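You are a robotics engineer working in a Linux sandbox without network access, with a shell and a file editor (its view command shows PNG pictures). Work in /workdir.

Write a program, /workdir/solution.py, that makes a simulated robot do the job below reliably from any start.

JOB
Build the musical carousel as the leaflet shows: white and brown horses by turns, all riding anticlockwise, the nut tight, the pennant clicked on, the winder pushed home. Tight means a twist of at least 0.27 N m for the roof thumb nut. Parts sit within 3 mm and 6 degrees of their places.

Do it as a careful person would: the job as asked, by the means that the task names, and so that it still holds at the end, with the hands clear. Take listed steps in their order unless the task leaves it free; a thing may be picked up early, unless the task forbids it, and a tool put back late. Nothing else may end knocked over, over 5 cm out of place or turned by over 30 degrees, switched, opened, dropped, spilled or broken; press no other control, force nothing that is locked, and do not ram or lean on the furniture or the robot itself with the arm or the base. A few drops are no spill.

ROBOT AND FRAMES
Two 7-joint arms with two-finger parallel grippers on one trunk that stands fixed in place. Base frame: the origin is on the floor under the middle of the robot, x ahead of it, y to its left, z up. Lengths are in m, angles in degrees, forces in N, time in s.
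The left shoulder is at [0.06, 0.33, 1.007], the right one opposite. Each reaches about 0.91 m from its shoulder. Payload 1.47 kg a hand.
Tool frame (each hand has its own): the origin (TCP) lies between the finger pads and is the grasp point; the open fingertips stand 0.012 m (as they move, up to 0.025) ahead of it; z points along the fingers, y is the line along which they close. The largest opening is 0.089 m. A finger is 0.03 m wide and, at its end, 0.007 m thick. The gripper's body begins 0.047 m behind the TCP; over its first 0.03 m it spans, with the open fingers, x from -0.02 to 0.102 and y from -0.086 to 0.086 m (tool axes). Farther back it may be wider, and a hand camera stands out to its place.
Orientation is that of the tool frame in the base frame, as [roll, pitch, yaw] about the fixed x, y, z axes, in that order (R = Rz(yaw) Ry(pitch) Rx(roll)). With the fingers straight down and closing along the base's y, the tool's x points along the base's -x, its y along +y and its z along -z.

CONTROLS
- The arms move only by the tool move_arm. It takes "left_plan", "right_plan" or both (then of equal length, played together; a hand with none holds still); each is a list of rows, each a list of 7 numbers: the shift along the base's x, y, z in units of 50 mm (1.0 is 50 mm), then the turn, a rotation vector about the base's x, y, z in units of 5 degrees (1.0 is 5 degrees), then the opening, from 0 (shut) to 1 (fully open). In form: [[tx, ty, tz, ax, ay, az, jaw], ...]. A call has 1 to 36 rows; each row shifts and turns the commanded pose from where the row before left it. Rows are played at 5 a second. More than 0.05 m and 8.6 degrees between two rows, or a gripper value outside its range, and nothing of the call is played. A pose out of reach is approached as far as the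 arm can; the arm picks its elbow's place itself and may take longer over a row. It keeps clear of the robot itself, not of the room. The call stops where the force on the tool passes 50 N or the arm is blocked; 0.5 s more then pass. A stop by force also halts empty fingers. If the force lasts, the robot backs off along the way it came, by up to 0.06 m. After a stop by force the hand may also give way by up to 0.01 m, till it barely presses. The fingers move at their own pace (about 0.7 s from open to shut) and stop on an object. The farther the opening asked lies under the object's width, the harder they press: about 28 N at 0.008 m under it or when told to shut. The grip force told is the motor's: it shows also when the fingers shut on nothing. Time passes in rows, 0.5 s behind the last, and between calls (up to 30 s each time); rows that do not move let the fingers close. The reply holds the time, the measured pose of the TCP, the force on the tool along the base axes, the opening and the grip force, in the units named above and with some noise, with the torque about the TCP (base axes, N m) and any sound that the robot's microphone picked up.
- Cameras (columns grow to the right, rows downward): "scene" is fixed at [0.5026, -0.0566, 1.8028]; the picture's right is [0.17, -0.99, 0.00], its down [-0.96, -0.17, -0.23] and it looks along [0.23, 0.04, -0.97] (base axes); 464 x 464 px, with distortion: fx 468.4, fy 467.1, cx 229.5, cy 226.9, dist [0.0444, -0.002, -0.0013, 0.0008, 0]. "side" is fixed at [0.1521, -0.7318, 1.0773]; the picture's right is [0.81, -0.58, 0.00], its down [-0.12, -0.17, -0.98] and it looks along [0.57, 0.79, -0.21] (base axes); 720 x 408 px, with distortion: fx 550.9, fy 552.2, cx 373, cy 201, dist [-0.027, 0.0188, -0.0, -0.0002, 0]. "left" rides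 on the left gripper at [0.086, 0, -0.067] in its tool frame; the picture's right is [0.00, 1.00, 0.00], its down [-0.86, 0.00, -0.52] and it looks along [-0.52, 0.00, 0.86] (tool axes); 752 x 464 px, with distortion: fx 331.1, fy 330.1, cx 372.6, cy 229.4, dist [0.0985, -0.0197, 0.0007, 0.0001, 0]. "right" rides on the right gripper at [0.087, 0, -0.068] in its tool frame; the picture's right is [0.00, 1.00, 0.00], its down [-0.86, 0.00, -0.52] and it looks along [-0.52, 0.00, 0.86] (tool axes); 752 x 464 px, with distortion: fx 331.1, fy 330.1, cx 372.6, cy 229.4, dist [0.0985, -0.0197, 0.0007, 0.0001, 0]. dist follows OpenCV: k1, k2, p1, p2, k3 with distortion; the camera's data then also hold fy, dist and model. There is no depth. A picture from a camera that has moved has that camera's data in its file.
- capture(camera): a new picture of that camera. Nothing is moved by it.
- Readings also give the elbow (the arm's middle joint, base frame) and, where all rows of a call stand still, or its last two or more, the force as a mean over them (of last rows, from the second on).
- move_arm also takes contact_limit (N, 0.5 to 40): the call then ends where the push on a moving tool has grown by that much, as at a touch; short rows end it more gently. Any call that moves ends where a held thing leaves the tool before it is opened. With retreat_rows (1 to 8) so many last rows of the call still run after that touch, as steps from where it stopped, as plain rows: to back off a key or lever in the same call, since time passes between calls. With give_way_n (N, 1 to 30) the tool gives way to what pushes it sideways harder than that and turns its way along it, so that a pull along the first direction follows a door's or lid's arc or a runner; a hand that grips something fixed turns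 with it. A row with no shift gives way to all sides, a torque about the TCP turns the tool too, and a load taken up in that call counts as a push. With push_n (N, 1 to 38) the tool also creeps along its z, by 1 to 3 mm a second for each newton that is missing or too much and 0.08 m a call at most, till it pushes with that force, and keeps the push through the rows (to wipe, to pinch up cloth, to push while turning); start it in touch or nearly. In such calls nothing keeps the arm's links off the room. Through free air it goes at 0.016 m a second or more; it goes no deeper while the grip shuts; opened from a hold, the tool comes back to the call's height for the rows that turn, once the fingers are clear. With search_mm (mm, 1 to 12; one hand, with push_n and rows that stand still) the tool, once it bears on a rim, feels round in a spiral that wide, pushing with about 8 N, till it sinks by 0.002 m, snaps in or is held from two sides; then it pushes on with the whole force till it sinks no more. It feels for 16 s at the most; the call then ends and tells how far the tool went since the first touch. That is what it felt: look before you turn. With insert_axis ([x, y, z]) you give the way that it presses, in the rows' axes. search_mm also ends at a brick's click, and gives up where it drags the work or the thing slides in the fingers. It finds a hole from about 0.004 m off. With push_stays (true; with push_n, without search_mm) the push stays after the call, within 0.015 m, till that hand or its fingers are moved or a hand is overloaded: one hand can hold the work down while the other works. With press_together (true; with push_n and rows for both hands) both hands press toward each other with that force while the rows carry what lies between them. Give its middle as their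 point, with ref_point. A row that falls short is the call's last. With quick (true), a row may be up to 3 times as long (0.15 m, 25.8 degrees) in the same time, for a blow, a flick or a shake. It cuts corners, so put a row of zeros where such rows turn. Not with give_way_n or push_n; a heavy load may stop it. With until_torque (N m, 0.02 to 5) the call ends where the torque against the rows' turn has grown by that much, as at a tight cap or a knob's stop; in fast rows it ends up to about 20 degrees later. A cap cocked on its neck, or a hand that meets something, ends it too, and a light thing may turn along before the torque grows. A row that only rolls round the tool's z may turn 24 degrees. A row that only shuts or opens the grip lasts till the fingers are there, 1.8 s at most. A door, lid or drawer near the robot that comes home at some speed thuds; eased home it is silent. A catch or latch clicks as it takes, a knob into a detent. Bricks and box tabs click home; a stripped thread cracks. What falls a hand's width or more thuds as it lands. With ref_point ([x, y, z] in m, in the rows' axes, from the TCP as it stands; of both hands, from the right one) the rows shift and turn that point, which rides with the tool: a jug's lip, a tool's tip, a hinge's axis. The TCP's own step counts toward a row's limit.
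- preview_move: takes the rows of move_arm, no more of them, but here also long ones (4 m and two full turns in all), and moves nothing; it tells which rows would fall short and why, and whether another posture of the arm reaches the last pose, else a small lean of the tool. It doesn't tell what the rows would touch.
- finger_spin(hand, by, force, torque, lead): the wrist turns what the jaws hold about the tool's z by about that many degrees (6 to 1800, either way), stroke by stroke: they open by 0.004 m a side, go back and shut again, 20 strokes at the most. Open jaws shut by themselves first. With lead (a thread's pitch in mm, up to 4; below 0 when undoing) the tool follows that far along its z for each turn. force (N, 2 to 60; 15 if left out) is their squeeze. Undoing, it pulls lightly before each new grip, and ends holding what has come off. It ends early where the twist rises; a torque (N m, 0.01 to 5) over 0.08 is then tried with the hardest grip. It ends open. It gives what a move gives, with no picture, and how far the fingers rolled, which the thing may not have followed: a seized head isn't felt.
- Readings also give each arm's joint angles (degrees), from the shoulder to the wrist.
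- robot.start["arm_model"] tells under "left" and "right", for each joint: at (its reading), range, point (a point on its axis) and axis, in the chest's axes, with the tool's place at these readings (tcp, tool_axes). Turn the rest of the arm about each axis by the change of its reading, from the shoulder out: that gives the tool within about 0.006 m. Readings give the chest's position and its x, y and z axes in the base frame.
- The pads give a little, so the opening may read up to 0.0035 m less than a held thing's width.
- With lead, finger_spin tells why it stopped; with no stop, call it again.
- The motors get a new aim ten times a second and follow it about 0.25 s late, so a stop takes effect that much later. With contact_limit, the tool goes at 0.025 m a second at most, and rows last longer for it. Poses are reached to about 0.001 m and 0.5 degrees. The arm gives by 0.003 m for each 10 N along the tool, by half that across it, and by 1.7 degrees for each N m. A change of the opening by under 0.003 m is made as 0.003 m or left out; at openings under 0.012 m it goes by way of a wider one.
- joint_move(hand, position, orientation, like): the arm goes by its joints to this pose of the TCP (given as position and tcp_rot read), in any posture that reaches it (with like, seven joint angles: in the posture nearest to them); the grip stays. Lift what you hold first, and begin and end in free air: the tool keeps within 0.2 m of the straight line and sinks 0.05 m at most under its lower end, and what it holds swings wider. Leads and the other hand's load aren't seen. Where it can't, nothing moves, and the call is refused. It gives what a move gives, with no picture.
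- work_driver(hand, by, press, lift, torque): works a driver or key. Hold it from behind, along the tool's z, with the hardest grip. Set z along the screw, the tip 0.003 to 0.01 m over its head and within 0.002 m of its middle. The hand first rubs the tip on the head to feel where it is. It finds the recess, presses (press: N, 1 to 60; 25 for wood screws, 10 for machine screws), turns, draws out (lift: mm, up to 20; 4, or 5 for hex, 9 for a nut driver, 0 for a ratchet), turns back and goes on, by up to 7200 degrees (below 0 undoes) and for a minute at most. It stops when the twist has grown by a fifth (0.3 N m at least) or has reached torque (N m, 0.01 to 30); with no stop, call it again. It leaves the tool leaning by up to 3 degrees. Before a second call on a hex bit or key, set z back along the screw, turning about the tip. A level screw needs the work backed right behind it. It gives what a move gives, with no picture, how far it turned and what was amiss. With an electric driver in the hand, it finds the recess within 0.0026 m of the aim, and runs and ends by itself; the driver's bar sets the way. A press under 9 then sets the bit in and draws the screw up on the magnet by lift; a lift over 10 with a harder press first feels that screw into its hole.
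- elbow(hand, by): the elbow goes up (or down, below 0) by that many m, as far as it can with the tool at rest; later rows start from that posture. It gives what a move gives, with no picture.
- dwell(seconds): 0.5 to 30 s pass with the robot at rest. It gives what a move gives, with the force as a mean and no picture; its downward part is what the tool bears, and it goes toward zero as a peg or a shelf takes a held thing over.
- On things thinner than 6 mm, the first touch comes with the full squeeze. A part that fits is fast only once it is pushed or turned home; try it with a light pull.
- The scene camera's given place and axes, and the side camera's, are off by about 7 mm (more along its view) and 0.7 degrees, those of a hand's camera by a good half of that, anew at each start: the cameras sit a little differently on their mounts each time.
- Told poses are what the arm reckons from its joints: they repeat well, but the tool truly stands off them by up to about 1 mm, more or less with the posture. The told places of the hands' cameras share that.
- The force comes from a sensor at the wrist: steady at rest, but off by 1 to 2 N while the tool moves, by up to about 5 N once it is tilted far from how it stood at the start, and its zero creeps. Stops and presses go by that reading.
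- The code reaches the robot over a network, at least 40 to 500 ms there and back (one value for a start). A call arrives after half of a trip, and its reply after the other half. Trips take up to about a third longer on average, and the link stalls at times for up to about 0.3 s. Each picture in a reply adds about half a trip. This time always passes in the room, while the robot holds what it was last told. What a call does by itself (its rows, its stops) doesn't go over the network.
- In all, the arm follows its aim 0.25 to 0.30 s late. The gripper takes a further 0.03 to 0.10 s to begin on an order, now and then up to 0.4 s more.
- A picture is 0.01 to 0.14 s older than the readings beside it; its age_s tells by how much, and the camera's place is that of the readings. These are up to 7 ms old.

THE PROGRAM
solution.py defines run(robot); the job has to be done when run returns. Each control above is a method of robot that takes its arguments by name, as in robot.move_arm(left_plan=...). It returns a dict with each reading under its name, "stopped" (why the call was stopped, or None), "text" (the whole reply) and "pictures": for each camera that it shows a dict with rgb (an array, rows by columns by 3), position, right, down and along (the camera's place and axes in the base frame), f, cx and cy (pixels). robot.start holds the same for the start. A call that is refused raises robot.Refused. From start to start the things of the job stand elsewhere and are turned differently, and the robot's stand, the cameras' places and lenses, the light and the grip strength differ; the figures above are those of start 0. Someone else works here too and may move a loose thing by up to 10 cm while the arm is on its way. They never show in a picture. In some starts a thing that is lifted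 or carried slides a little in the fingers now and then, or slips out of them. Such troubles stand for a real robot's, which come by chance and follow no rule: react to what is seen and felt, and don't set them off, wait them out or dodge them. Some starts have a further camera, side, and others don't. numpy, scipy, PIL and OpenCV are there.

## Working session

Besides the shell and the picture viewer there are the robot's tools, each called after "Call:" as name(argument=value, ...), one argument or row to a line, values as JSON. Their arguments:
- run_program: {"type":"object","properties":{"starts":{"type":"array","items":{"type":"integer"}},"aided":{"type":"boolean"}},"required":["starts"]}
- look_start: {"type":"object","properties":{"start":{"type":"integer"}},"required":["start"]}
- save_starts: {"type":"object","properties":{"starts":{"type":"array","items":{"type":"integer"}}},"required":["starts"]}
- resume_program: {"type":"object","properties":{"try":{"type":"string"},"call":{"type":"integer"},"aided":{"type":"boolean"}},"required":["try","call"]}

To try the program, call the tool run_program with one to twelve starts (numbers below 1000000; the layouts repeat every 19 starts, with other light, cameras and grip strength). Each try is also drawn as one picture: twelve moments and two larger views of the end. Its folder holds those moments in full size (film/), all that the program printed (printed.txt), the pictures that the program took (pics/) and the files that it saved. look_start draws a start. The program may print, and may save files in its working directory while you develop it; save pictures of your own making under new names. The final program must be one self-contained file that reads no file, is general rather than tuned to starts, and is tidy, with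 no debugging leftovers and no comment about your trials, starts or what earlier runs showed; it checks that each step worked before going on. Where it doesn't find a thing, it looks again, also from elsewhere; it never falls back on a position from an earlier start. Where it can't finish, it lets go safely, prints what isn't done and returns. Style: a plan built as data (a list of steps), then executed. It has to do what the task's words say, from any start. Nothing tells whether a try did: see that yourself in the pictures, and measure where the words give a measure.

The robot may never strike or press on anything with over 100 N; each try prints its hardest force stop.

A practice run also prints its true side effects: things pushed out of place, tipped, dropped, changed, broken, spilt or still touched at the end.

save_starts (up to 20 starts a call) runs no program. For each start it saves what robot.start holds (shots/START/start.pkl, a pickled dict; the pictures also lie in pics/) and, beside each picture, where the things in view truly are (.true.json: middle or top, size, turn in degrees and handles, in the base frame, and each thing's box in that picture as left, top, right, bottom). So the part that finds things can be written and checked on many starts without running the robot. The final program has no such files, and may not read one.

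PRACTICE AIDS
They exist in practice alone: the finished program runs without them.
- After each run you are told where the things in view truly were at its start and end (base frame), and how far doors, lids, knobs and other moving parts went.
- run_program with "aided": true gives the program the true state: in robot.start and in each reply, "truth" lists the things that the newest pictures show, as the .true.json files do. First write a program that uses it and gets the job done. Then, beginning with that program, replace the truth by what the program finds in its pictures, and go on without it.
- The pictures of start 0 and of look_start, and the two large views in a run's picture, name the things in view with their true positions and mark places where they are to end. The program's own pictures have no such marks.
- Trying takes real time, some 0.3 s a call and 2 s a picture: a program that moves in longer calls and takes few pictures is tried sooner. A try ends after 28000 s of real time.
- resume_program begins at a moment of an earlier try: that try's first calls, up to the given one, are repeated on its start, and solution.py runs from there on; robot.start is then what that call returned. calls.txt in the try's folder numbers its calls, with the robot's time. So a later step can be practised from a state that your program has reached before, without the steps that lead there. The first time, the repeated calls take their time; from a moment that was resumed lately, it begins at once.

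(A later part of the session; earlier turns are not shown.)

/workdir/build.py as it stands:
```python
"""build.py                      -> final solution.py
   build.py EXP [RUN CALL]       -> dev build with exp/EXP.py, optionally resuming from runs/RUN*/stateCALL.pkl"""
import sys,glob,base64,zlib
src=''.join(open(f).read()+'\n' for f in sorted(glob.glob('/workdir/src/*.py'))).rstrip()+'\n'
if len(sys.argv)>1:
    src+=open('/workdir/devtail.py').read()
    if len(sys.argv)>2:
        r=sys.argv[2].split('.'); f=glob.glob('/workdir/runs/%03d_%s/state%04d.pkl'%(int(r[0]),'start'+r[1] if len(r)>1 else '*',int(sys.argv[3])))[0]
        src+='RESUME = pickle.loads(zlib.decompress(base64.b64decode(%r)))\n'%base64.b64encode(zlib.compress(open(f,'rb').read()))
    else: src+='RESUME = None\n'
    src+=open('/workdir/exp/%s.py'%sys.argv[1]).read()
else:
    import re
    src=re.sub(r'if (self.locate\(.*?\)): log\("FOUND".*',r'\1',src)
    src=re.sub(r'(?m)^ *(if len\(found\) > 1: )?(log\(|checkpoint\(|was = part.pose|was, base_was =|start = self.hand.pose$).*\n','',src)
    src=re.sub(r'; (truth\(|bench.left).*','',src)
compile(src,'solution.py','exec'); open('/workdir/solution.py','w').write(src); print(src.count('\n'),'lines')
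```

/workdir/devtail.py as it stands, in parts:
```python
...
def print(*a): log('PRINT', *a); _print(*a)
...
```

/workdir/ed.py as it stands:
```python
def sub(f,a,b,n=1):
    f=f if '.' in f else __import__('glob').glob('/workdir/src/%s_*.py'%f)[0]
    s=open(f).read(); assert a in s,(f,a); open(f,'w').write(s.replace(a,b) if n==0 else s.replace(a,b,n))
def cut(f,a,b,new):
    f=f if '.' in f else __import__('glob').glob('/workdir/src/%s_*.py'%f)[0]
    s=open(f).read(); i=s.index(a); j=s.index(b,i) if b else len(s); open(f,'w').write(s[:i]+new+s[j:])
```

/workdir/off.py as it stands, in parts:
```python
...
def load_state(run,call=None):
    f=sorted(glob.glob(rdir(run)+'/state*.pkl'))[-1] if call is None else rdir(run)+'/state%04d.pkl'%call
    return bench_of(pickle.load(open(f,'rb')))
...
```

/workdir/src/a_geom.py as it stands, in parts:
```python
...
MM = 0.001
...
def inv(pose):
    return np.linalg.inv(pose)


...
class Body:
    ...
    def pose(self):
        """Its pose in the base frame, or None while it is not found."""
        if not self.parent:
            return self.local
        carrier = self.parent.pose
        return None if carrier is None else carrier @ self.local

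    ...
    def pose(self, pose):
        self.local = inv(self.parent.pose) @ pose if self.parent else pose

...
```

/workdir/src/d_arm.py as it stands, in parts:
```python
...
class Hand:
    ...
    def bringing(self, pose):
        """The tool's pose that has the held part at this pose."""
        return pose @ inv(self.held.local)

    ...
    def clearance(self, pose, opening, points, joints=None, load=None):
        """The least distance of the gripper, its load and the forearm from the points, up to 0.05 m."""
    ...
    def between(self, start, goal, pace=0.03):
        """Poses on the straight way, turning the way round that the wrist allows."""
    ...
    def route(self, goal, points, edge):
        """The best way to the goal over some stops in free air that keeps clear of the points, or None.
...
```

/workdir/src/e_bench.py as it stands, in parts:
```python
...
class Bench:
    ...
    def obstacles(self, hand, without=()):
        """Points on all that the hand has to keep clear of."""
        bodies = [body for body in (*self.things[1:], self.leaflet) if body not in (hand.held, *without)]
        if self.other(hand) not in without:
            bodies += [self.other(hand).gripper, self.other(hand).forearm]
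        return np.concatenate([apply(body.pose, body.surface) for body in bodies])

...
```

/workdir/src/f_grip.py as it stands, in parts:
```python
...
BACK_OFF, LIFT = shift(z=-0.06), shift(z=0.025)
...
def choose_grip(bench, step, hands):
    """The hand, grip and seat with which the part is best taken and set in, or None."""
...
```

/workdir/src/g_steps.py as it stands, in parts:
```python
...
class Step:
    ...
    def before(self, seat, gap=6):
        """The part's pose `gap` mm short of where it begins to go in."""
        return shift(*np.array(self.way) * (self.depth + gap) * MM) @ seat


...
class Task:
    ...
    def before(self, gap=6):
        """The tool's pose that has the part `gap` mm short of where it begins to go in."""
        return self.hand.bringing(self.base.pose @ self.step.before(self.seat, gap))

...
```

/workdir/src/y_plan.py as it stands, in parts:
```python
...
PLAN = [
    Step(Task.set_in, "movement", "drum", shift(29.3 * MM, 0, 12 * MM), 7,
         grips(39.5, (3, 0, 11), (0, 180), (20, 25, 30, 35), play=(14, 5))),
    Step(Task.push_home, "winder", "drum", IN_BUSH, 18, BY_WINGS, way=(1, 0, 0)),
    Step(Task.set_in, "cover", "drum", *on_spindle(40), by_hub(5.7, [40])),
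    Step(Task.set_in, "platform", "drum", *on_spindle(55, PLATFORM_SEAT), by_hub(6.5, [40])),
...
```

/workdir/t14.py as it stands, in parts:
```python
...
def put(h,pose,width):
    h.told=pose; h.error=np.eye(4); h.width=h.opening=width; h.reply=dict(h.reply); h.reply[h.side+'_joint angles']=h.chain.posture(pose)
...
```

```bash
cd /workdir; python - <<'EOF'
from ed import *
sub('build.py',"compile(src,'solution.py'","""else:
    import re
    src=re.sub(r'if (self.locate\\(.*?\\)): log\\("FOUND".*',r'\\1',src)
    src=re.sub(r'(?m)^ *(if len\\(found\\) > 1: )?(log\\(|checkpoint\\(|was = part.pose|was, base_was =|start = self.hand.pose$).*\\n','',src)
    src=re.sub(r'; (truth\\(|bench.left).*','',src)
compile(src,'solution.py'""")
EOF
python build.py; grep -nE "log\(|near\(|truth|checkpoint|fmt\(|scores\(|; [a-z]+\(" solution.py | cut -c1-100; python -m pyflakes solution.py 2>&1 | head; awk 'length>120' solution.py | wc -l; cat exp/full.py; python t11.py 2>&1 | cut -c1-900; python build.py full; rm -rf old/src_039; cp -r src old/src_039; df -h . | tail -1
```

```text
2142 lines
5:and at last in their places.  PLAN lists the steps; run() carries them out.
434:        self.felt = np.log([100.0, 110.0, 100.0])
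481:        red, green, blue = np.moveaxis(np.log(rgb + 4) - self.camera.felt, -1, 0)
806:            camera.felt = np.log(np.median(np.concatenate(shown), axis=0) + 4)
python3.13: No module named pyflakes
4
_run = run
@guarded
def run(robot):
    spy = begin(robot)
    if RESUME:
        Bench.survey = lambda self: None
        PLAN[:] = PLAN[len(PLAN) - RESUME['bench']['left']:]
    _run(spy); log('END cpu %.0f' % time.process_time())
Traceback (most recent call last):
  File "/workdir/t11.py", line 19, in <module>
    for x,y,yaw in ((0.705,-0.01,-92),(0.715,0.025,-88)): trial(x,y,yaw,sys.argv[1:] or None)
                                                          ~~~~~^^^^^^^^^^^^^^^^^^^^^^^^^^^^^^
  File "/workdir/t11.py", line 9, in trial
    h,g,seat=choose_grip(b,st,b.hands); take=p.pose@g.tool; leave=b.parts[st.base].pose@seat@g.tool
    ^^^^^^^^
TypeError: cannot unpack non-iterable NoneType object
2273 lines
/dev/vda        252G   11G   71G  13% /
```

Call:
run_program(
  starts=[76,77,78,79,80,81,82,83,84,85,86,87],
  aided=false,
)

```text
start 76: the program ran to its end; ended at 748 s after 248 calls; force stops 1, the hardest at 50 N; side effects: none; picture: runs/039_start76/film.png
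truly, at the start (base frame, m): carousel drum middle [0.704, -0.012, 0.854], turned -91.0 degrees; music movement middle [0.582, 0.157, 0.762], turned -91.0 degrees; drum cover middle [0.779, 0.268, 0.756], turned -91.0 degrees; carousel platform middle [0.62, 0.274, 0.758], turned -91.0 degrees; white carousel horse middle [0.573, -0.145, 0.797], turned -91.0 degrees; brown carousel horse middle [0.572, -0.235, 0.797], turned -91.0 degrees; white carousel horse middle [0.57, -0.325, 0.797], turned -91.0 degrees; brown carousel horse middle [0.637, -0.192, 0.797], turned -91.0 degrees; mirror column middle [0.634, -0.294, 0.792], turned -91.0 degrees; carousel roof middle [0.759, -0.287, 0.769], turned -91.0 degrees; carousel winder middle [0.657, 0.155, 0.764], turned -91.0 degrees; roof thumb nut middle [0.576, 0.082, 0.761], turned -91.0 degrees; carousel pennant middle [0.573, -0.055, 0.768], turned -91.0 degrees; carousel project board middle [0.704, -0.011, 0.751], turned -91.0 degrees
truly, at the end (base frame, m): carousel drum middle [0.728, -0.015, 0.854], turned -101.0 degrees; music movement middle [0.583, 0.155, 0.762], turned -93.0 degrees; drum cover middle [0.78, 0.268, 0.756], turned -91.0 degrees; carousel platform middle [0.62, 0.274, 0.758], turned -91.0 degrees; white carousel horse middle [0.574, -0.146, 0.797], turned -91.0 degrees; brown carousel horse middle [0.572, -0.236, 0.797], turned -91.0 degrees; white carousel horse middle [0.57, -0.326, 0.797], turned -91.0 degrees; brown carousel horse middle [0.638, -0.192, 0.797], turned -91.0 degrees; mirror column middle [0.635, -0.294, 0.792], turned -91.0 degrees; carousel roof middle [0.76, -0.287, 0.769], turned -91.0 degrees; carousel winder middle [0.658, 0.155, 0.764], turned -91.0 degrees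; roof thumb nut middle [0.577, 0.082, 0.761], turned -91.0 degrees; carousel pennant middle [0.574, -0.055, 0.768], turned -91.0 degrees
Once more, since the right hand fell short of its aim.
Once more, since the movement isn't where it was.
Once more, since the movement isn't where it was.
Once more, since the movement isn't where it was.
Once more, since the movement isn't where it was.
Once more, since the movement isn't where it was.
Stopped, since the movement isn't where it was.
Not done: set in the movement, push home the winder, set in the cover, set in the platform, mount the first brown horse, mount the second brown horse, mount the first white horse, mount the second white horse, straighten the first brown horse, straighten the second brown horse, straighten the first white horse, straighten the second white horse, set in the column, set in the roof, screw on the nut, tighten the nut, set in the pennant, click on the pennant, push home the winder, level the winder.

start 77: the program ran to its end; ended at 1685 s after 763 calls; force stops 0; side effects: none; picture: runs/039_start77/film.png
truly, at the start (base frame, m): carousel drum middle [0.707, 0.003, 0.854], turned -90.0 degrees; music movement middle [0.582, 0.17, 0.762], turned -90.0 degrees; drum cover middle [0.777, 0.284, 0.756], turned -90.0 degrees; carousel platform middle [0.617, 0.288, 0.758], turned -90.0 degrees; white carousel horse middle [0.578, -0.133, 0.797], turned -90.0 degrees; brown carousel horse middle [0.578, -0.223, 0.797], turned -90.0 degrees; white carousel horse middle [0.578, -0.313, 0.797], turned -90.0 degrees; brown carousel horse middle [0.643, -0.178, 0.797], turned -90.0 degrees; mirror column middle [0.641, -0.281, 0.792], turned -90.0 degrees; carousel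 roof middle [0.766, -0.271, 0.769], turned -90.0 degrees; carousel winder middle [0.657, 0.169, 0.764], turned -90.0 degrees; roof thumb nut middle [0.577, 0.095, 0.761], turned -90.0 degrees; carousel pennant middle [0.577, -0.042, 0.768], turned -90.0 degrees; carousel project board middle [0.707, 0.004, 0.751], turned -90.0 degrees
truly, at the end (base frame, m): carousel drum middle [0.77, -0.001, 0.854], turned -106.0 degrees; music movement middle [0.762, -0.029, 0.774], turned -106.0 degrees; drum cover middle [0.77, 0.0, 0.796], turned -90.0 degrees; carousel platform middle [0.77, 0.0, 0.813], turned -106.0 degrees; white carousel horse middle [0.76, -0.044, 0.856], turned -17.0 degrees; brown carousel horse middle [0.814, -0.01, 0.856], turned 74.0 degrees; white carousel horse middle [0.78, 0.042, 0.856], turned 164.0 degrees; brown carousel horse middle [0.725, 0.011, 0.856], turned -106.0 degrees; mirror column middle [0.771, 0.0, 0.865], turned -91.0 degrees; carousel roof middle [0.77, 0.0, 0.928], turned -106.0 degrees; carousel winder middle [0.75, -0.071, 0.773], turned -106.0 degrees; roof thumb nut middle [0.77, 0.0, 0.961], turned -99.0 degrees; carousel pennant middle [0.768, -0.006, 0.985], turned -107.0 degrees
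Once more, since the right hand fell short of its aim.
Once more, since the right hand fell short of its aim.
Once more, since the fingers didn't get hold of the nut.
The carousel is built.

start 78: the program ran to its end; ended at 1343 s after 653 calls; force stops 0; side effects: none; picture: runs/039_start78/film.png
truly, at the start (base frame, m): carousel drum middle [0.704, 0.017, 0.854], turned -92.0 degrees; music movement middle [0.584, 0.188, 0.762], turned -92.0 degrees; drum cover middle [0.782, 0.297, 0.756], turned -92.0 degrees; carousel platform middle [0.622, 0.304, 0.758], turned -92.0 degrees; white carousel horse middle [0.571, -0.114, 0.797], turned -92.0 degrees; brown carousel horse middle [0.569, -0.204, 0.797], turned -92.0 degrees; white carousel horse middle [0.566, -0.294, 0.797], turned -92.0 degrees; brown carousel horse middle [0.635, -0.161, 0.797], turned -92.0 degrees; mirror column middle [0.63, -0.264, 0.792], turned -92.0 degrees; carousel roof middle [0.756, -0.258, 0.769], turned -92.0 degrees; carousel winder middle [0.659, 0.185, 0.764], turned -92.0 degrees; roof thumb nut middle [0.577, 0.113, 0.761], turned -92.0 degrees; carousel pennant middle [0.572, -0.024, 0.768], turned -92.0 degrees; carousel project board middle [0.704, 0.019, 0.751], turned -92.0 degrees
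truly, at the end (base frame, m): carousel drum middle [0.708, 0.022, 0.854], turned -94.0 degrees; music movement middle [0.707, -0.006, 0.774], turned -94.0 degrees; drum cover middle [0.709, 0.024, 0.796], turned -94.0 degrees; carousel platform middle [0.709, 0.024, 0.813], turned -95.0 degrees; white carousel horse middle [0.707, -0.021, 0.856], turned -6.0 degrees; brown carousel horse middle [0.664, 0.025, 0.856], turned -97.0 degrees; white carousel horse middle [0.71, 0.069, 0.856], turned 176.0 degrees; brown carousel horse middle [0.754, 0.022, 0.856], turned 85.0 degrees; mirror column middle [0.709, 0.024, 0.865], turned -96.0 degrees; carousel roof middle [0.709, 0.024, 0.928], turned -94.0 degrees; carousel winder middle [0.703, -0.05, 0.773], turned -94.0 degrees; roof thumb nut middle [0.708, 0.024, 0.961], turned -87.0 degrees; carousel pennant middle [0.708, 0.017, 0.985], turned -93.0 degrees
Once more, since the movement isn't where it was.
Once more, since the second white horse sits 0.5 mm and 4.0 degrees off.
The carousel is built.

start 79: the program ran to its end; ended at 4195 s after 1170 calls; force stops 0; side effects: none; picture: runs/039_start79/film.png
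truly, at the start (base frame, m): carousel drum middle [0.71, -0.002, 0.854], turned -90.0 degrees; music movement middle [0.585, 0.165, 0.762], turned -90.0 degrees; drum cover middle [0.78, 0.28, 0.756], turned -90.0 degrees; carousel platform middle [0.62, 0.283, 0.758], turned -90.0 degrees; white carousel horse middle [0.581, -0.137, 0.797], turned -90.0 degrees; brown carousel horse middle [0.581, -0.227, 0.797], turned -90.0 degrees; white carousel horse middle [0.581, -0.317, 0.797], turned -90.0 degrees; brown carousel horse middle [0.646, -0.182, 0.797], turned -90.0 degrees; mirror column middle [0.645, -0.285, 0.792], turned -90.0 degrees; carousel roof middle [0.77, -0.275, 0.769], turned -90.0 degrees; carousel winder middle [0.66, 0.164, 0.764], turned -90.0 degrees; roof thumb nut middle [0.58, 0.09, 0.761], turned -90.0 degrees; carousel pennant middle [0.58, -0.047, 0.768], turned -90.0 degrees; carousel project board middle [0.71, 0.0, 0.751], turned -90.0 degrees
truly, at the end (base frame, m): carousel drum middle [0.794, -0.073, 0.854], turned -111.0 degrees; music movement middle [0.784, -0.1, 0.774], turned -111.0 degrees; drum cover middle [0.795, -0.072, 0.796], turned -90.0 degrees; carousel platform middle [0.795, -0.071, 0.814], turned 159.0 degrees; white carousel horse middle [0.581, -0.14, 0.797], turned -85.0 degrees; brown carousel horse middle [0.58, -0.23, 0.797], turned -90.0 degrees; white carousel horse middle [0.581, -0.32, 0.797], turned -85.0 degrees; brown carousel horse middle [0.779, -0.118, 0.854], turned -20.0 degrees; mirror column middle [0.646, -0.285, 0.792], turned -90.0 degrees; carousel roof middle [0.771, -0.276, 0.769], turned -90.0 degrees; carousel winder middle [0.768, -0.141, 0.772], turned -110.0 degrees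; roof thumb nut middle [0.581, 0.09, 0.761], turned -90.0 degrees; carousel pennant middle [0.581, -0.047, 0.768], turned -90.0 degrees
Once more, since the right hand fell short of its aim.
Once more, since the right hand fell short of its aim.
Once more, since the right hand fell short of its aim.
Once more, since the right hand fell short of its aim.
Once more, since the movement has shifted too far in the fingers.
Once more, since the second brown horse can't be set upright.
Once more, since the second brown horse can't be set upright.
Once more, since the second brown horse can't be set upright.
Once more, since the left hand has no free way.
Once more, since the left hand has no free way.
Once more, since the left hand has no free way.
Stopped, since the second brown horse can't be set upright.
Not done: mount the second brown horse, mount the first white horse, mount the second white horse, straighten the first brown horse, straighten the second brown horse, straighten the first white horse, straighten the second white horse, set in the column, set in the roof, screw on the nut, tighten the nut, set in the pennant, click on the pennant, push home the winder, level the winder.

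start 80: the program ran to its end; ended at 1168 s after 555 calls; force stops 0; side effects: none; picture: runs/039_start80/film.png
truly, at the start (base frame, m): carousel drum middle [0.706, -0.018, 0.854], turned -91.0 degrees; music movement middle [0.585, 0.151, 0.762], turned -91.0 degrees; drum cover middle [0.782, 0.262, 0.756], turned -91.0 degrees; carousel platform middle [0.622, 0.269, 0.758], turned -91.0 degrees; white carousel horse middle [0.574, -0.151, 0.797], turned -91.0 degrees; brown carousel horse middle [0.572, -0.241, 0.797], turned -91.0 degrees; white carousel horse middle [0.57, -0.331, 0.797], turned -91.0 degrees; brown carousel horse middle [0.638, -0.197, 0.797], turned -91.0 degrees; mirror column middle [0.635, -0.3, 0.792], turned -91.0 degrees; carousel roof middle [0.76, -0.293, 0.769], turned -91.0 degrees; carousel winder middle [0.66, 0.149, 0.764], turned -91.0 degrees; roof thumb nut middle [0.578, 0.077, 0.761], turned -91.0 degrees; carousel pennant middle [0.575, -0.06, 0.768], turned -91.0 degrees
truly, at the end (base frame, m): carousel drum middle [0.709, -0.016, 0.854], turned -93.0 degrees; music movement middle [0.708, -0.045, 0.774], turned -93.0 degrees; drum cover middle [0.709, -0.015, 0.796], turned -93.0 degrees; carousel platform middle [0.709, -0.015, 0.813], turned -92.0 degrees; white carousel horse middle [0.709, -0.06, 0.856], turned -4.0 degrees; brown carousel horse middle [0.663, -0.015, 0.856], turned -94.0 degrees; white carousel horse middle [0.709, 0.029, 0.856], turned -179.0 degrees; brown carousel horse middle [0.755, -0.015, 0.856], turned 86.0 degrees; mirror column middle [0.709, -0.015, 0.865], turned -93.0 degrees; carousel roof middle [0.709, -0.015, 0.928], turned -93.0 degrees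; carousel winder middle [0.705, -0.088, 0.773], turned -93.0 degrees; roof thumb nut middle [0.709, -0.015, 0.961], turned -82.0 degrees; carousel pennant middle [0.709, -0.021, 0.985], turned -93.0 degrees
The carousel is built.

start 81: the program ran to its end; ended at 3256 s after 1301 calls; force stops 0; side effects: none; picture: runs/039_start81/film.png
truly, at the start (base frame, m): carousel drum middle [0.71, -0.002, 0.854], turned -90.0 degrees; music movement middle [0.585, 0.165, 0.762], turned -90.0 degrees; drum cover middle [0.78, 0.28, 0.756], turned -90.0 degrees; carousel platform middle [0.62, 0.283, 0.758], turned -90.0 degrees; white carousel horse middle [0.581, -0.137, 0.797], turned -90.0 degrees; brown carousel horse middle [0.581, -0.227, 0.797], turned -90.0 degrees; white carousel horse middle [0.581, -0.317, 0.797], turned -90.0 degrees; brown carousel horse middle [0.646, -0.182, 0.797], turned -90.0 degrees; mirror column middle [0.645, -0.285, 0.792], turned -90.0 degrees; carousel roof middle [0.77, -0.275, 0.769], turned -90.0 degrees; carousel winder middle [0.66, 0.164, 0.764], turned -90.0 degrees; roof thumb nut middle [0.58, 0.09, 0.761], turned -90.0 degrees; carousel pennant middle [0.58, -0.047, 0.768], turned -90.0 degrees; carousel project board middle [0.71, 0.0, 0.751], turned -90.0 degrees
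truly, at the end (base frame, m): carousel drum middle [0.787, -0.002, 0.854], turned -124.0 degrees; music movement middle [0.771, -0.026, 0.774], turned -125.0 degrees; drum cover middle [0.787, -0.001, 0.796], turned -107.0 degrees; carousel platform middle [0.787, -0.001, 0.813], turned -124.0 degrees; white carousel horse middle [0.764, -0.037, 0.856], turned -36.0 degrees; brown carousel horse middle [0.826, -0.025, 0.856], turned 53.0 degrees; white carousel horse middle [0.811, 0.037, 0.856], turned 144.0 degrees; brown carousel horse middle [0.749, 0.022, 0.856], turned -126.0 degrees; mirror column middle [0.788, -0.001, 0.865], turned -107.0 degrees; carousel roof middle [0.787, -0.001, 0.928], turned -125.0 degrees; carousel winder middle [0.746, -0.062, 0.773], turned -124.0 degrees; roof thumb nut middle [0.788, -0.001, 0.961], turned -128.0 degrees; carousel pennant middle [0.784, -0.006, 0.985], turned -127.0 degrees
Once more, since the right hand fell short of its aim.
Once more, since the movement isn't where it was.
Once more, since the movement isn't where it was.
Once more, since the movement isn't where it was.
Once more, since the movement isn't where it was.
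Once more, since the right hand fell short of its aim.
Once more, since the fingers didn't get hold of the cover.
Once more, since the second brown horse can't be set upright.
Once more, since the second brown horse can't be set upright.
Once more, since the nut doesn't come snug.
Once more, since the nut sits 0.4 mm and 1.1 degrees off.
Once more, since the nut sits 0.4 mm and 1.1 degrees off.
Once more, since the nut sits 0.4 mm and 1.1 degrees off.
Once more, since the nut sits 0.4 mm and 1.1 degrees off.
The carousel is built.

start 82: the program ran to its end; ended at 1891 s after 867 calls; force stops 0; side effects: none; picture: runs/039_start82/film.png
truly, at the start (base frame, m): carousel drum middle [0.71, -0.002, 0.854], turned -90.0 degrees; music movement middle [0.585, 0.165, 0.762], turned -90.0 degrees; drum cover middle [0.78, 0.28, 0.756], turned -90.0 degrees; carousel platform middle [0.62, 0.283, 0.758], turned -90.0 degrees; white carousel horse middle [0.581, -0.137, 0.797], turned -90.0 degrees; brown carousel horse middle [0.581, -0.227, 0.797], turned -90.0 degrees; white carousel horse middle [0.581, -0.317, 0.797], turned -90.0 degrees; brown carousel horse middle [0.646, -0.182, 0.797], turned -90.0 degrees; mirror column middle [0.645, -0.285, 0.792], turned -90.0 degrees; carousel roof middle [0.77, -0.275, 0.769], turned -90.0 degrees; carousel winder middle [0.66, 0.164, 0.764], turned -90.0 degrees; roof thumb nut middle [0.58, 0.09, 0.761], turned -90.0 degrees; carousel pennant middle [0.58, -0.047, 0.768], turned -90.0 degrees; carousel project board middle [0.71, 0.0, 0.751], turned -90.0 degrees
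truly, at the end (base frame, m): carousel drum middle [0.752, -0.011, 0.854], turned -107.0 degrees; music movement middle [0.744, -0.038, 0.774], turned -108.0 degrees; drum cover middle [0.753, -0.01, 0.796], turned -91.0 degrees; carousel platform middle [0.753, -0.009, 0.813], turned -108.0 degrees; white carousel horse middle [0.742, -0.053, 0.856], turned -17.0 degrees; brown carousel horse middle [0.712, 0.004, 0.856], turned -106.0 degrees; white carousel horse middle [0.764, 0.034, 0.856], turned 162.0 degrees; brown carousel horse middle [0.798, -0.022, 0.856], turned 72.0 degrees; mirror column middle [0.753, -0.01, 0.865], turned -92.0 degrees; carousel roof middle [0.753, -0.01, 0.928], turned -108.0 degrees; carousel winder middle [0.731, -0.079, 0.773], turned -107.0 degrees; roof thumb nut middle [0.753, -0.009, 0.961], turned -112.0 degrees; carousel pennant middle [0.751, -0.016, 0.985], turned -106.0 degrees
Once more, since the right hand fell short of its aim.
Once more, since the second brown horse can't be set upright.
The carousel is built.

start 83: the program ran to its end; ended at 3186 s after 966 calls; force stops 0; side effects: none; picture: runs/039_start83/film.png
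truly, at the start (base frame, m): carousel drum middle [0.71, -0.002, 0.854], turned -90.0 degrees; music movement middle [0.585, 0.165, 0.762], turned -90.0 degrees; drum cover middle [0.78, 0.28, 0.756], turned -90.0 degrees; carousel platform middle [0.62, 0.283, 0.758], turned -90.0 degrees; white carousel horse middle [0.581, -0.137, 0.797], turned -90.0 degrees; brown carousel horse middle [0.581, -0.227, 0.797], turned -90.0 degrees; white carousel horse middle [0.581, -0.317, 0.797], turned -90.0 degrees; brown carousel horse middle [0.646, -0.182, 0.797], turned -90.0 degrees; mirror column middle [0.645, -0.285, 0.792], turned -90.0 degrees; carousel roof middle [0.77, -0.275, 0.769], turned -90.0 degrees; carousel winder middle [0.66, 0.164, 0.764], turned -90.0 degrees; roof thumb nut middle [0.58, 0.09, 0.761], turned -90.0 degrees; carousel pennant middle [0.58, -0.047, 0.768], turned -90.0 degrees; carousel project board middle [0.71, 0.0, 0.751], turned -90.0 degrees
truly, at the end (base frame, m): carousel drum middle [0.766, -0.014, 0.854], turned -109.0 degrees; music movement middle [0.757, -0.041, 0.774], turned -110.0 degrees; drum cover middle [0.767, -0.013, 0.796], turned -90.0 degrees; carousel platform middle [0.767, -0.013, 0.814], turned 161.0 degrees; white carousel horse middle [0.581, -0.14, 0.797], turned -89.0 degrees; brown carousel horse middle [0.584, -0.229, 0.797], turned -91.0 degrees; white carousel horse middle [0.581, -0.32, 0.797], turned -89.0 degrees; brown carousel horse middle [0.752, -0.06, 0.854], turned -20.0 degrees; mirror column middle [0.646, -0.285, 0.792], turned -90.0 degrees; carousel roof middle [0.771, -0.275, 0.769], turned -90.0 degrees; carousel winder middle [0.743, -0.083, 0.772], turned -109.0 degrees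; roof thumb nut middle [0.581, 0.09, 0.761], turned -90.0 degrees; carousel pennant middle [0.581, -0.047, 0.768], turned -90.0 degrees
Once more, since the right hand fell short of its aim.
Once more, since the right hand fell short of its aim.
Once more, since the second brown horse can't be set upright.
Once more, since the left hand has no free way.
Once more, since the second brown horse can't be set upright.
Once more, since the second brown horse can't be set upright.
Once more, since the second brown horse can't be set upright.
Once more, since the second brown horse can't be set upright.
Stopped, since the second brown horse can't be set upright.
Not done: mount the second brown horse, mount the first white horse, mount the second white horse, straighten the first brown horse, straighten the second brown horse, straighten the first white horse, straighten the second white horse, set in the column, set in the roof, screw on the nut, tighten the nut, set in the pennant, click on the pennant, push home the winder, level the winder.

start 84: the program ran to its end; ended at 826 s after 258 calls; force stops 0; side effects: none; picture: runs/039_start84/film.png
truly, at the start (base frame, m): carousel drum middle [0.712, -0.008, 0.854], turned -90.0 degrees; music movement middle [0.587, 0.158, 0.762], turned -90.0 degrees; drum cover middle [0.781, 0.274, 0.756], turned -90.0 degrees; carousel platform middle [0.621, 0.276, 0.758], turned -90.0 degrees; white carousel horse middle [0.584, -0.144, 0.797], turned -90.0 degrees; brown carousel horse middle [0.584, -0.234, 0.797], turned -90.0 degrees; white carousel horse middle [0.584, -0.324, 0.797], turned -90.0 degrees; brown carousel horse middle [0.649, -0.189, 0.797], turned -90.0 degrees; mirror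 column middle [0.648, -0.292, 0.792], turned -90.0 degrees; carousel roof middle [0.773, -0.281, 0.769], turned -90.0 degrees; carousel winder middle [0.662, 0.158, 0.764], turned -90.0 degrees; roof thumb nut middle [0.582, 0.083, 0.761], turned -90.0 degrees; carousel pennant middle [0.582, -0.053, 0.768], turned -90.0 degrees
truly, at the end (base frame, m): carousel drum middle [0.74, -0.012, 0.854], turned -97.0 degrees; music movement middle [0.593, 0.127, 0.762], turned -91.0 degrees; drum cover middle [0.782, 0.274, 0.756], turned -90.0 degrees; carousel platform middle [0.622, 0.276, 0.758], turned -90.0 degrees; white carousel horse middle [0.584, -0.144, 0.797], turned -90.0 degrees; brown carousel horse middle [0.585, -0.234, 0.797], turned -90.0 degrees; white carousel horse middle [0.585, -0.324, 0.797], turned -90.0 degrees; brown carousel horse middle [0.649, -0.189, 0.797], turned -90.0 degrees; mirror column middle [0.648, -0.292, 0.792], turned -90.0 degrees; carousel roof middle [0.773, -0.281, 0.769], turned -90.0 degrees; carousel winder middle [0.662, 0.158, 0.764], turned -90.0 degrees; roof thumb nut middle [0.582, 0.083, 0.761], turned -90.0 degrees; carousel pennant middle [0.583, -0.054, 0.768], turned -90.0 degrees
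Once more, since the fingers didn't get hold of the movement.
Once more, since the right hand fell short of its aim.
Once more, since the movement isn't where it was.
Once more, since the movement isn't where it was.
Once more, since the movement isn't where it was.
Once more, since the movement isn't where it was.
Stopped, since the movement isn't where it was.
Not done: set in the movement, push home the winder, set in the cover, set in the platform, mount the first brown horse, mount the second brown horse, mount the first white horse, mount the second white horse, straighten the first brown horse, straighten the second brown horse, straighten the first white horse, straighten the second white horse, set in the column, set in the roof, screw on the nut, tighten the nut, set in the pennant, click on the pennant, push home the winder, level the winder.

start 85: the program ran to its end; ended at 844 s after 246 calls; force stops 0; side effects: none; picture: runs/039_start85/film.png
truly, at the start (base frame, m): carousel drum middle [0.706, -0.008, 0.854], turned -92.0 degrees; music movement middle [0.587, 0.162, 0.762], turned -92.0 degrees; drum cover middle [0.785, 0.271, 0.756], turned -92.0 degrees; carousel platform middle [0.625, 0.279, 0.758], turned -92.0 degrees; white carousel horse middle [0.574, -0.14, 0.797], turned -92.0 degrees; brown carousel horse middle [0.571, -0.23, 0.797], turned -92.0 degrees; white carousel horse middle [0.568, -0.32, 0.797], turned -92.0 degrees; brown carousel horse middle [0.637, -0.187, 0.797], turned -92.0 degrees; mirror column middle [0.633, -0.289, 0.792], turned -92.0 degrees; carousel roof middle [0.758, -0.283, 0.769], turned -92.0 degrees; carousel winder middle [0.662, 0.159, 0.764], turned -92.0 degrees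; roof thumb nut middle [0.579, 0.087, 0.761], turned -92.0 degrees; carousel pennant middle [0.575, -0.049, 0.768], turned -92.0 degrees; carousel project board middle [0.706, -0.007, 0.751], turned -92.0 degrees
truly, at the end (base frame, m): carousel drum middle [0.734, -0.014, 0.854], turned -101.0 degrees; music movement middle [0.587, 0.161, 0.762], turned -93.0 degrees; drum cover middle [0.786, 0.271, 0.756], turned -92.0 degrees; carousel platform middle [0.626, 0.279, 0.758], turned -92.0 degrees; white carousel horse middle [0.574, -0.14, 0.797], turned -92.0 degrees; brown carousel horse middle [0.571, -0.23, 0.797], turned -92.0 degrees; white carousel horse middle [0.568, -0.32, 0.797], turned -92.0 degrees; brown carousel horse middle [0.637, -0.187, 0.797], turned -92.0 degrees; mirror column middle [0.633, -0.29, 0.792], turned -92.0 degrees; carousel roof middle [0.758, -0.283, 0.769], turned -92.0 degrees; carousel winder middle [0.662, 0.159, 0.764], turned -92.0 degrees; roof thumb nut middle [0.58, 0.087, 0.761], turned -92.0 degrees; carousel pennant middle [0.575, -0.049, 0.768], turned -92.0 degrees
Once more, since the right hand fell short of its aim.
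Once more, since the movement isn't where it was.
Once more, since the movement isn't where it was.
Once more, since the movement isn't where it was.
Once more, since the movement isn't where it was.
Once more, since the movement isn't where it was.
Stopped, since the movement isn't where it was.
Not done: set in the movement, push home the winder, set in the cover, set in the platform, mount the first brown horse, mount the second brown horse, mount the first white horse, mount the second white horse, straighten the first brown horse, straighten the second brown horse, straighten the first white horse, straighten the second white horse, set in the column, set in the roof, screw on the nut, tighten the nut, set in the pennant, click on the pennant, push home the winder, level the winder.

start 86: the program ran to its end; ended at 1428 s after 584 calls; force stops 0; side effects: none; picture: runs/039_start86/film.png
truly, at the start (base frame, m): carousel drum middle [0.708, 0.017, 0.854], turned -90.0 degrees; music movement middle [0.581, 0.182, 0.762], turned -90.0 degrees; drum cover middle [0.775, 0.299, 0.756], turned -90.0 degrees; carousel platform middle [0.615, 0.301, 0.758], turned -90.0 degrees; white carousel horse middle [0.58, -0.12, 0.797], turned -90.0 degrees; brown carousel horse middle [0.581, -0.21, 0.797], turned -90.0 degrees; white carousel horse middle [0.582, -0.3, 0.797], turned -90.0 degrees; brown carousel horse middle [0.646, -0.164, 0.797], turned -90.0 degrees; mirror column middle [0.645, -0.267, 0.792], turned -90.0 degrees; carousel roof middle [0.77, -0.256, 0.769], turned -90.0 degrees; carousel winder middle [0.656, 0.183, 0.764], turned -90.0 degrees; roof thumb nut middle [0.577, 0.107, 0.761], turned -90.0 degrees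; carousel pennant middle [0.578, -0.029, 0.768], turned -90.0 degrees; carousel project board middle [0.708, 0.019, 0.751], turned -90.0 degrees
truly, at the end (base frame, m): carousel drum middle [0.71, 0.019, 0.854], turned -90.0 degrees; music movement middle [0.711, -0.009, 0.774], turned -90.0 degrees; drum cover middle [0.71, 0.02, 0.796], turned -90.0 degrees; carousel platform middle [0.711, 0.02, 0.813], turned -91.0 degrees; white carousel horse middle [0.712, -0.025, 0.856], turned -1.0 degrees; brown carousel horse middle [0.664, 0.02, 0.856], turned -91.0 degrees; white carousel horse middle [0.709, 0.065, 0.856], turned 178.0 degrees; brown carousel horse middle [0.754, 0.021, 0.856], turned 90.0 degrees; mirror column middle [0.711, 0.02, 0.865], turned -90.0 degrees; carousel roof middle [0.71, 0.02, 0.928], turned -90.0 degrees; carousel winder middle [0.711, -0.053, 0.773], turned -90.0 degrees; roof thumb nut middle [0.71, 0.02, 0.961], turned -81.0 degrees; carousel pennant middle [0.71, 0.013, 0.985], turned -90.0 degrees
The carousel is built.

start 87: the program ran to its end; ended at 1397 s after 670 calls; force stops 0; side effects: none; picture: runs/039_start87/film.png
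truly, at the start (base frame, m): carousel drum middle [0.71, -0.002, 0.854], turned -90.0 degrees; music movement middle [0.585, 0.165, 0.762], turned -90.0 degrees; drum cover middle [0.78, 0.28, 0.756], turned -90.0 degrees; carousel platform middle [0.62, 0.283, 0.758], turned -90.0 degrees; white carousel horse middle [0.581, -0.137, 0.797], turned -90.0 degrees; brown carousel horse middle [0.581, -0.227, 0.797], turned -90.0 degrees; white carousel horse middle [0.581, -0.317, 0.797], turned -90.0 degrees; brown carousel horse middle [0.646, -0.182, 0.797], turned -90.0 degrees; mirror column middle [0.645, -0.285, 0.792], turned -90.0 degrees; carousel roof middle [0.77, -0.275, 0.769], turned -90.0 degrees; carousel winder middle [0.66, 0.164, 0.764], turned -90.0 degrees; roof thumb nut middle [0.58, 0.09, 0.761], turned -90.0 degrees; carousel pennant middle [0.58, -0.047, 0.768], turned -90.0 degrees; carousel project board middle [0.71, 0.0, 0.751], turned -90.0 degrees
truly, at the end (base frame, m): carousel drum middle [0.743, 0.0, 0.854], turned -98.0 degrees; music movement middle [0.739, -0.028, 0.774], turned -99.0 degrees; drum cover middle [0.743, 0.001, 0.796], turned -92.0 degrees; carousel platform middle [0.743, 0.002, 0.813], turned -97.0 degrees; white carousel horse middle [0.74, -0.042, 0.856], turned -9.0 degrees; brown carousel horse middle [0.698, 0.005, 0.856], turned -98.0 degrees; white carousel horse middle [0.747, 0.045, 0.856], turned 176.0 degrees; brown carousel horse middle [0.79, -0.002, 0.856], turned 80.0 degrees; mirror column middle [0.743, 0.001, 0.865], turned -93.0 degrees; carousel roof middle [0.743, 0.001, 0.928], turned -97.0 degrees; carousel winder middle [0.733, -0.071, 0.773], turned -98.0 degrees; roof thumb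 nut middle [0.743, 0.002, 0.961], turned -112.0 degrees; carousel pennant middle [0.742, -0.005, 0.985], turned -98.0 degrees
Once more, since the right hand fell short of its aim.
Once more, since the fingers didn't get hold of the cover.
The carousel is built.
```

```bash
cd /workdir; for s in 76 77 85 87; do echo == $s; grep -B9 -m1 "fell short" runs/039_start$s/log.txt | grep -v capture | cut -c1-330; done; for s in 78 80; do echo == $s;  grep -B3 -m1 "lined movement" runs/039_start$s/log.txt | cut -c1-250; done
```

```text
== 76
 #34 move_ r n2 t99 p[582.7 158.3 789.5] r[-179.7 25.1 -90.7] F[0.9 0.6 -0.2] M[0.7 0.58 -0.28] T[-0.07 0.08 0.05] w38.9 g28 q[39 50 0 78 31 39 108]
 #35 move_ r n4 t101 p[582.1 157.8 814.1] r[-179.7 25.1 -90.7] F[0.4 0.4 -1.1] T[-0.02 0.04 0.03] w38.9 g28 q[40 48 -1 78 30 41 109]
 #36 move_ r n14 t105 p[697.3 -28.4 825.2] r[-180. 25.3 -89.9] F[1.9 0.3 0.2] M[-12.51 3.67 15.42] T[-0.07 0.06 0.02] w39.1 g28 q[20 50 -2 70 32 55 92] STOP stopped in row 14 (right hand): the force on the tool passed its limit at 50 N (the readings are from after the stop); the commanded pose is now the measured one
CHECKPOINT 36 trouble cpu 21
 #37 move_ r n2 t106 p[696.8 -28.5 826. ] r[179.9 25.3 -89.8] F[0.4 0.1 -1.1] T[-0.03 0.05 0.03] w39.1 g28 q[20 50 -2 70 32 56 92]
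 #38 move_ r n3 {'contact_limit': 4} t107 p[697.3 -28.1 837.8] r[-180. 25.3 -89.8] F[0.5 0.7 -1. ] T[-0.08 0.06 0.03] w39.1 g28 q[20 50 -2 69 31 57 92]
 #39 move_ r n14 t111 p[582.1 158.6 809.4] r[179.8 25.2 -91.3] F[0.6 0.7 -0.9] M[0.74 0.67 -1.02] T[-0.07 0.07 0.04] w39.1 g27 q[39 48 0 78 30 41 109]
 #40 move_ r n4 {'contact_limit': 4} t113 p[583.1 159.2 793. ] r[179.9 25.2 -91.4] F[0.4 0.4 0.4] T[-0.03 0.04 0.03] w39.1 g28 q[39 50 0 77 31 40 109] STOP stopped in row 4 (right hand): touch
 #41 move_ r n1 {'contact_limit': 4} t114 p[582.2 158.2 793. ] r[-179.9 25.4 -91.3] F[-0.1 0.3 2.7] T[-0.02 -0.02 0.03] w39.1 g28 q[39 50 0 78 31 39 108]
PRINT Once more, since the right hand fell short of its aim.
== 77
 #30 move_ r n2 t97 p[583. 170.6 787.7] r[-179.8 25.1 -89.8] F[0.3 0.3 0.3] M[0.2 0.22 0.17] T[-0.05 0.02 0.01] w38.7 g28 q[36 52 6 75 24 39 112]
 #31 move_ r n4 t99 p[582.2 170.6 813.4] r[-179.8 25.1 -89.7] F[0.2 0.1 -0.7] T[0.01 0.02 0.01] w38.7 g27 q[36 50 5 75 24 41 113]
 #32 move_ r n15 t104 p[706.9 -18.3 823. ] r[-179.7 25.8 -89. ] F[-7.9 3.4 12.7] M[-9.14 3.24 13.24] T[0.03 0.22 0.22] w39.6 g28 q[17 54 4 65 26 56 94]
CHECKPOINT 32 trouble cpu 21
 #33 move_ r n2 t105 p[707. -18.4 823. ] r[-179.6 25.7 -89.1] F[-4.7 4.2 9.2] T[0.08 0.06 0.23] w39.6 g28 q[17 54 4 65 26 56 94]
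 #34 move_ r n3 {'contact_limit': 4} t106 p[708.6 -25. 826.2] r[-179.9 25.4 -89.5] F[-0.1 -0.3 -0.6] T[0.01 0.02 0.01] w39.6 g28 q[17 54 3 65 26 56 95]
 #35 move_ r n15 t111 p[582.5 171.7 808.1] r[-179.9 25. -89.6] F[0.1 0.2 -0.4] M[0.37 0.58 -0.62] T[-0.02 -0.01 0. ] w39.6 g28 q[36 51 5 74 24 42 112]
 #36 move_ r n5 {'contact_limit': 4} t113 p[582.7 171.9 791.1] r[-179.6 25.1 -89.5] F[0. 0.1 0.4] T[0. -0.03 0. ] w39.6 g28 q[36 52 5 74 24 40 111] STOP stopped in row 5 (right hand): touch
 #37 move_ r n1 {'contact_limit': 4} t114 p[582.6 171.5 790.9] r[-179.9 24.7 -89.6] F[0.3 0.3 0.5] T[-0.01 -0.02 0.01] w39.6 g28 q[37 52 5 74 24 40 112] STOP stopped in row 1 (right hand): touch
PRINT Once more, since the right hand fell short of its aim.
== 85
 #32 move_ r n2 t109 p[586.3 163.8 788.2] r[-179.9 24.7 -91.6] F[0.3 0.1 0. ] M[0.1 0.04 0.05] T[-0.02 0.01 0.03] w38.8 g28 q[40 52 -2 75 31 40 109]
 #33 move_ r n4 t110 p[586.8 164. 813.5] r[-179.9 24.7 -91.6] F[0. 0.1 -0.5] T[-0.03 -0.02 0.01] w38.8 g28 q[41 50 -2 75 30 43 111]
 #34 move_ r n14 t115 p[703.1 -28. 823.1] r[-179.7 25.4 -91.2] F[-7.4 4.5 11.7] M[-8.06 4.61 12.24] T[0.04 0.09 0.15] w39.6 g28 q[21 51 -3 69 33 55 92]
CHECKPOINT 34 trouble cpu 21
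 #35 move_ r n2 t116 p[703.4 -28.3 823.1] r[-179.7 25.4 -91.3] F[-4. 5.8 8.8] T[-0.02 0.15 0.16] w39.2 g28 q[21 51 -3 69 33 55 92]
 #36 move_ r n3 {'contact_limit': 4} t118 p[704. -35.1 826.6] r[-179.9 24.7 -92. ] F[-0.4 0.1 -0.6] T[-0.04 -0.03 0.01] w39.2 g28 q[21 51 -4 69 32 55 93]
 #37 move_ r n17 t125 p[585.7 164.7 808.8] r[179.9 25. -91.9] F[0.1 0.1 -0.5] M[0.12 0.58 -0.63] T[-0.01 0. 0.02] w39.2 g28 q[40 50 -1 75 30 42 111]
 #38 move_ r n5 {'contact_limit': 4} t127 p[587.1 165. 791.5] r[179.9 25. -92. ] F[0.2 0.1 0.2] T[-0.04 -0.01 0.02] w39.2 g28 q[40 52 0 75 30 40 110] STOP stopped in row 5 (right hand): touch
 #39 move_ r n1 {'contact_limit': 4} t128 p[586.2 164.4 791.4] r[-179.7 25.2 -91.8] F[0.8 0.3 2.4] T[0.01 -0.1 0.01] w39.2 g28 q[40 51 0 76 30 39 110]
PRINT Once more, since the right hand fell short of its aim.
== 87
 #29 move_ r n8 {'contact_limit': 4} t91 p[584.5 164.9 787.4] r[-179.8 25.4 -89.6] F[-0.4 0.6 0.4] T[-0.08 -0.07 -0.03] w54.0 g0 q[35 52 6 76 24 39 111]
 #30 move_ r n2 t92 p[584.4 164.9 787.5] r[-179.8 25.4 -89.6] F[-0.2 0.6 0.5] M[-0.4 0.48 0.3 ] T[-0.06 -0.05 -0.02] w38.7 g28 q[35 52 6 76 24 39 111]
 #31 move_ r n4 t94 p[584.7 164.8 812.8] r[-179.8 25.3 -89.6] F[-0.6 0.3 -0.4] T[-0.03 -0.09 -0.04] w38.7 g28 q[35 50 6 76 24 41 112]
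 #32 move_ r n14 t98 p[708.1 -23.5 825.5] r[179.6 25.7 -90.2] F[-11.5 2.6 16.8] M[-10.71 2.42 16.34] T[-0.12 0.29 0. ] w39.3 g28 q[16 54 4 64 26 56 95]
CHECKPOINT 32 trouble cpu 21
 #33 move_ r n2 t99 p[708.2 -23.5 825.4] r[179.7 25.7 -90.1] F[-10.1 2.4 14.7] T[-0.13 0.35 0.03] w39.3 g28 q[16 54 4 64 26 56 95]
 #34 move_ r n3 {'contact_limit': 4} t100 p[710.5 -29.9 826.5] r[179.9 25.1 -90.6] F[-1.6 -0.5 -0.5] T[-0.11 -0.07 -0.05] w39.3 g28 q[16 53 3 65 26 56 96]
 #35 move_ r n17 t107 p[584.6 165. 807.6] r[179.9 25.8 -89.6] F[-0.3 0.4 0.2] M[-0.34 0.68 -0.27] T[-0.09 -0.03 -0.02] w39.3 g27 q[35 50 6 76 25 41 111]
 #36 move_ r n5 {'contact_limit': 4} t108 p[585. 165. 788.9] r[-180. 25.9 -89.6] F[-0.7 0.7 1.6] T[-0.09 -0.1 -0.02] w39.3 g28 q[35 52 6 76 25 39 110]
PRINT Once more, since the right hand fell short of its aim.
== 78
 #66 move_ l n4 t224 p[611.4 174.9 798.2] r[180. -0.1 -1.9] F[0.5 -0.3 -0.5] T[0.04 0.06 0.01] w32.0 g28 q[42 36 -30 102 23 48 -1]
 #67 move_ l n4 t226 p[586.1 187.5 780.2] r[-179.9 -0.1 -1.3] F[0. -0.1 -0.5] M[0.05 0.02 -0.55] T[0.02 0. 0.01] w32.0 g28 q[43 33 -30 110 23 43 -2]
 #68 move_ r n23 t231 p[543.9 30. 834.6] r[-179.7 44.6 -104.6] F[0.3 -0.8 1.5] M[0.51 -0.77 1.21] T[-0.09 0.1 0.07] w88.9 g0 q[51 26 -22 116 90 37 62]
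CHECKPOINT 68 lined movement cpu 85
== 80
 #33 move_ r n4 t100 p[584.8 150.8 813.1] r[179.8 24.9 -91.2] F[-0.1 -0.2 -0.8] T[0.02 0.02 0.01] w38.9 g28 q[35 48 5 79 25 40 112]
 #34 move_ r n16 t105 p[705.1 -45.4 813.5] r[-180. 25. -91.6] F[-0.2 -0.1 -0.6] M[0.27 -0.1 -0.78] T[0.01 0.01 0.01] w38.9 g28 q[16 51 2 70 27 53 93]
 #35 move_ l n19 t110 p[652.8 41.8 874.4] r[180. 30. 120.1] F[1.3 0.8 -0.3] M[1.74 0.4 -0.23] T[-0.08 0.12 -0.09] w88.8 g0 q[35 30 -14 101 47 34 108]
CHECKPOINT 35 lined movement cpu 22
```

```bash
cd /workdir; cat > t28.py <<'EOF'
from t14 import *
run='39.87'; b=load_state(run,25); st=PLAN[0]; p=b.parts[st.part]
h,g,seat=choose_grip(b,st,b.hands); put(h,LIFT@p.pose@g.tool,g.width); h.held=p; p.parent=h; p.local=inv(g.tool)
for op in (0,g.width):
    h.opening=op; pts=b.obstacles(h); r=h.route(h.bringing(b.parts[st.base].pose@st.before(seat)),pts,b.edge)
    fine=[q for a,c in zip([h.pose]+r,r) for q in h.between(a,c,0.004)]
    print(op,len(r),'least clearance with the true width %.1f mm'%(min(h.clearance(q,g.width,pts) for q in fine)/MM))
EOF
python t28.py; grep -n "\.opening" src/*.py | cut -c1-150
```

```text
0 13 least clearance with the true width -2.7 mm
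0.0395 21 least clearance with the true width 6.7 mm
src/d_arm.py:148:        self.opening = self.width
src/d_arm.py:186:        jaw = float(np.clip(self.opening / WIDEST, 0, 1))
src/d_arm.py:234:        self.opening = opening
src/d_arm.py:281:        margins = [self.clearance(end, self.opening, points, self.chain.posture(end), load) - 2 * MM
src/d_arm.py:283:        floor = min(FELT_HEIGHT + 0.015, *[underside(end, self.opening, load) - 2 * MM for end in (start, goal)])
src/d_arm.py:292:                        or underside(pose, self.opening, load) < floor
src/d_arm.py:293:                        or self.clearance(pose, self.opening, points, joints, load) < margin):
src/e_bench.py:64:            if hand.clearance(hand.pose, hand.opening, self.obstacles(hand)) < 0.01:
src/e_bench.py:73:        hand.opening, choices = WIDEST, []
src/e_bench.py:81:            if underside(pose, hand.opening) < FELT_HEIGHT + 0.03 or hand.clearance(pose, hand.opening, points) < 0.03:
src/e_bench.py:85:                if joints is None or hand.clearance(pose, hand.opening, points, joints) < 0.02:
src/e_bench.py:245:            hand.opening = WIDEST
src/g_steps.py:88:        hand.told, hand.opening = LIFT @ part.pose @ grip.tool, grip.width
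src/g_steps.py:200:        hand.opening = max(grip.wide, 0.05)
src/g_steps.py:207:        hand.opening = grip.wide
```

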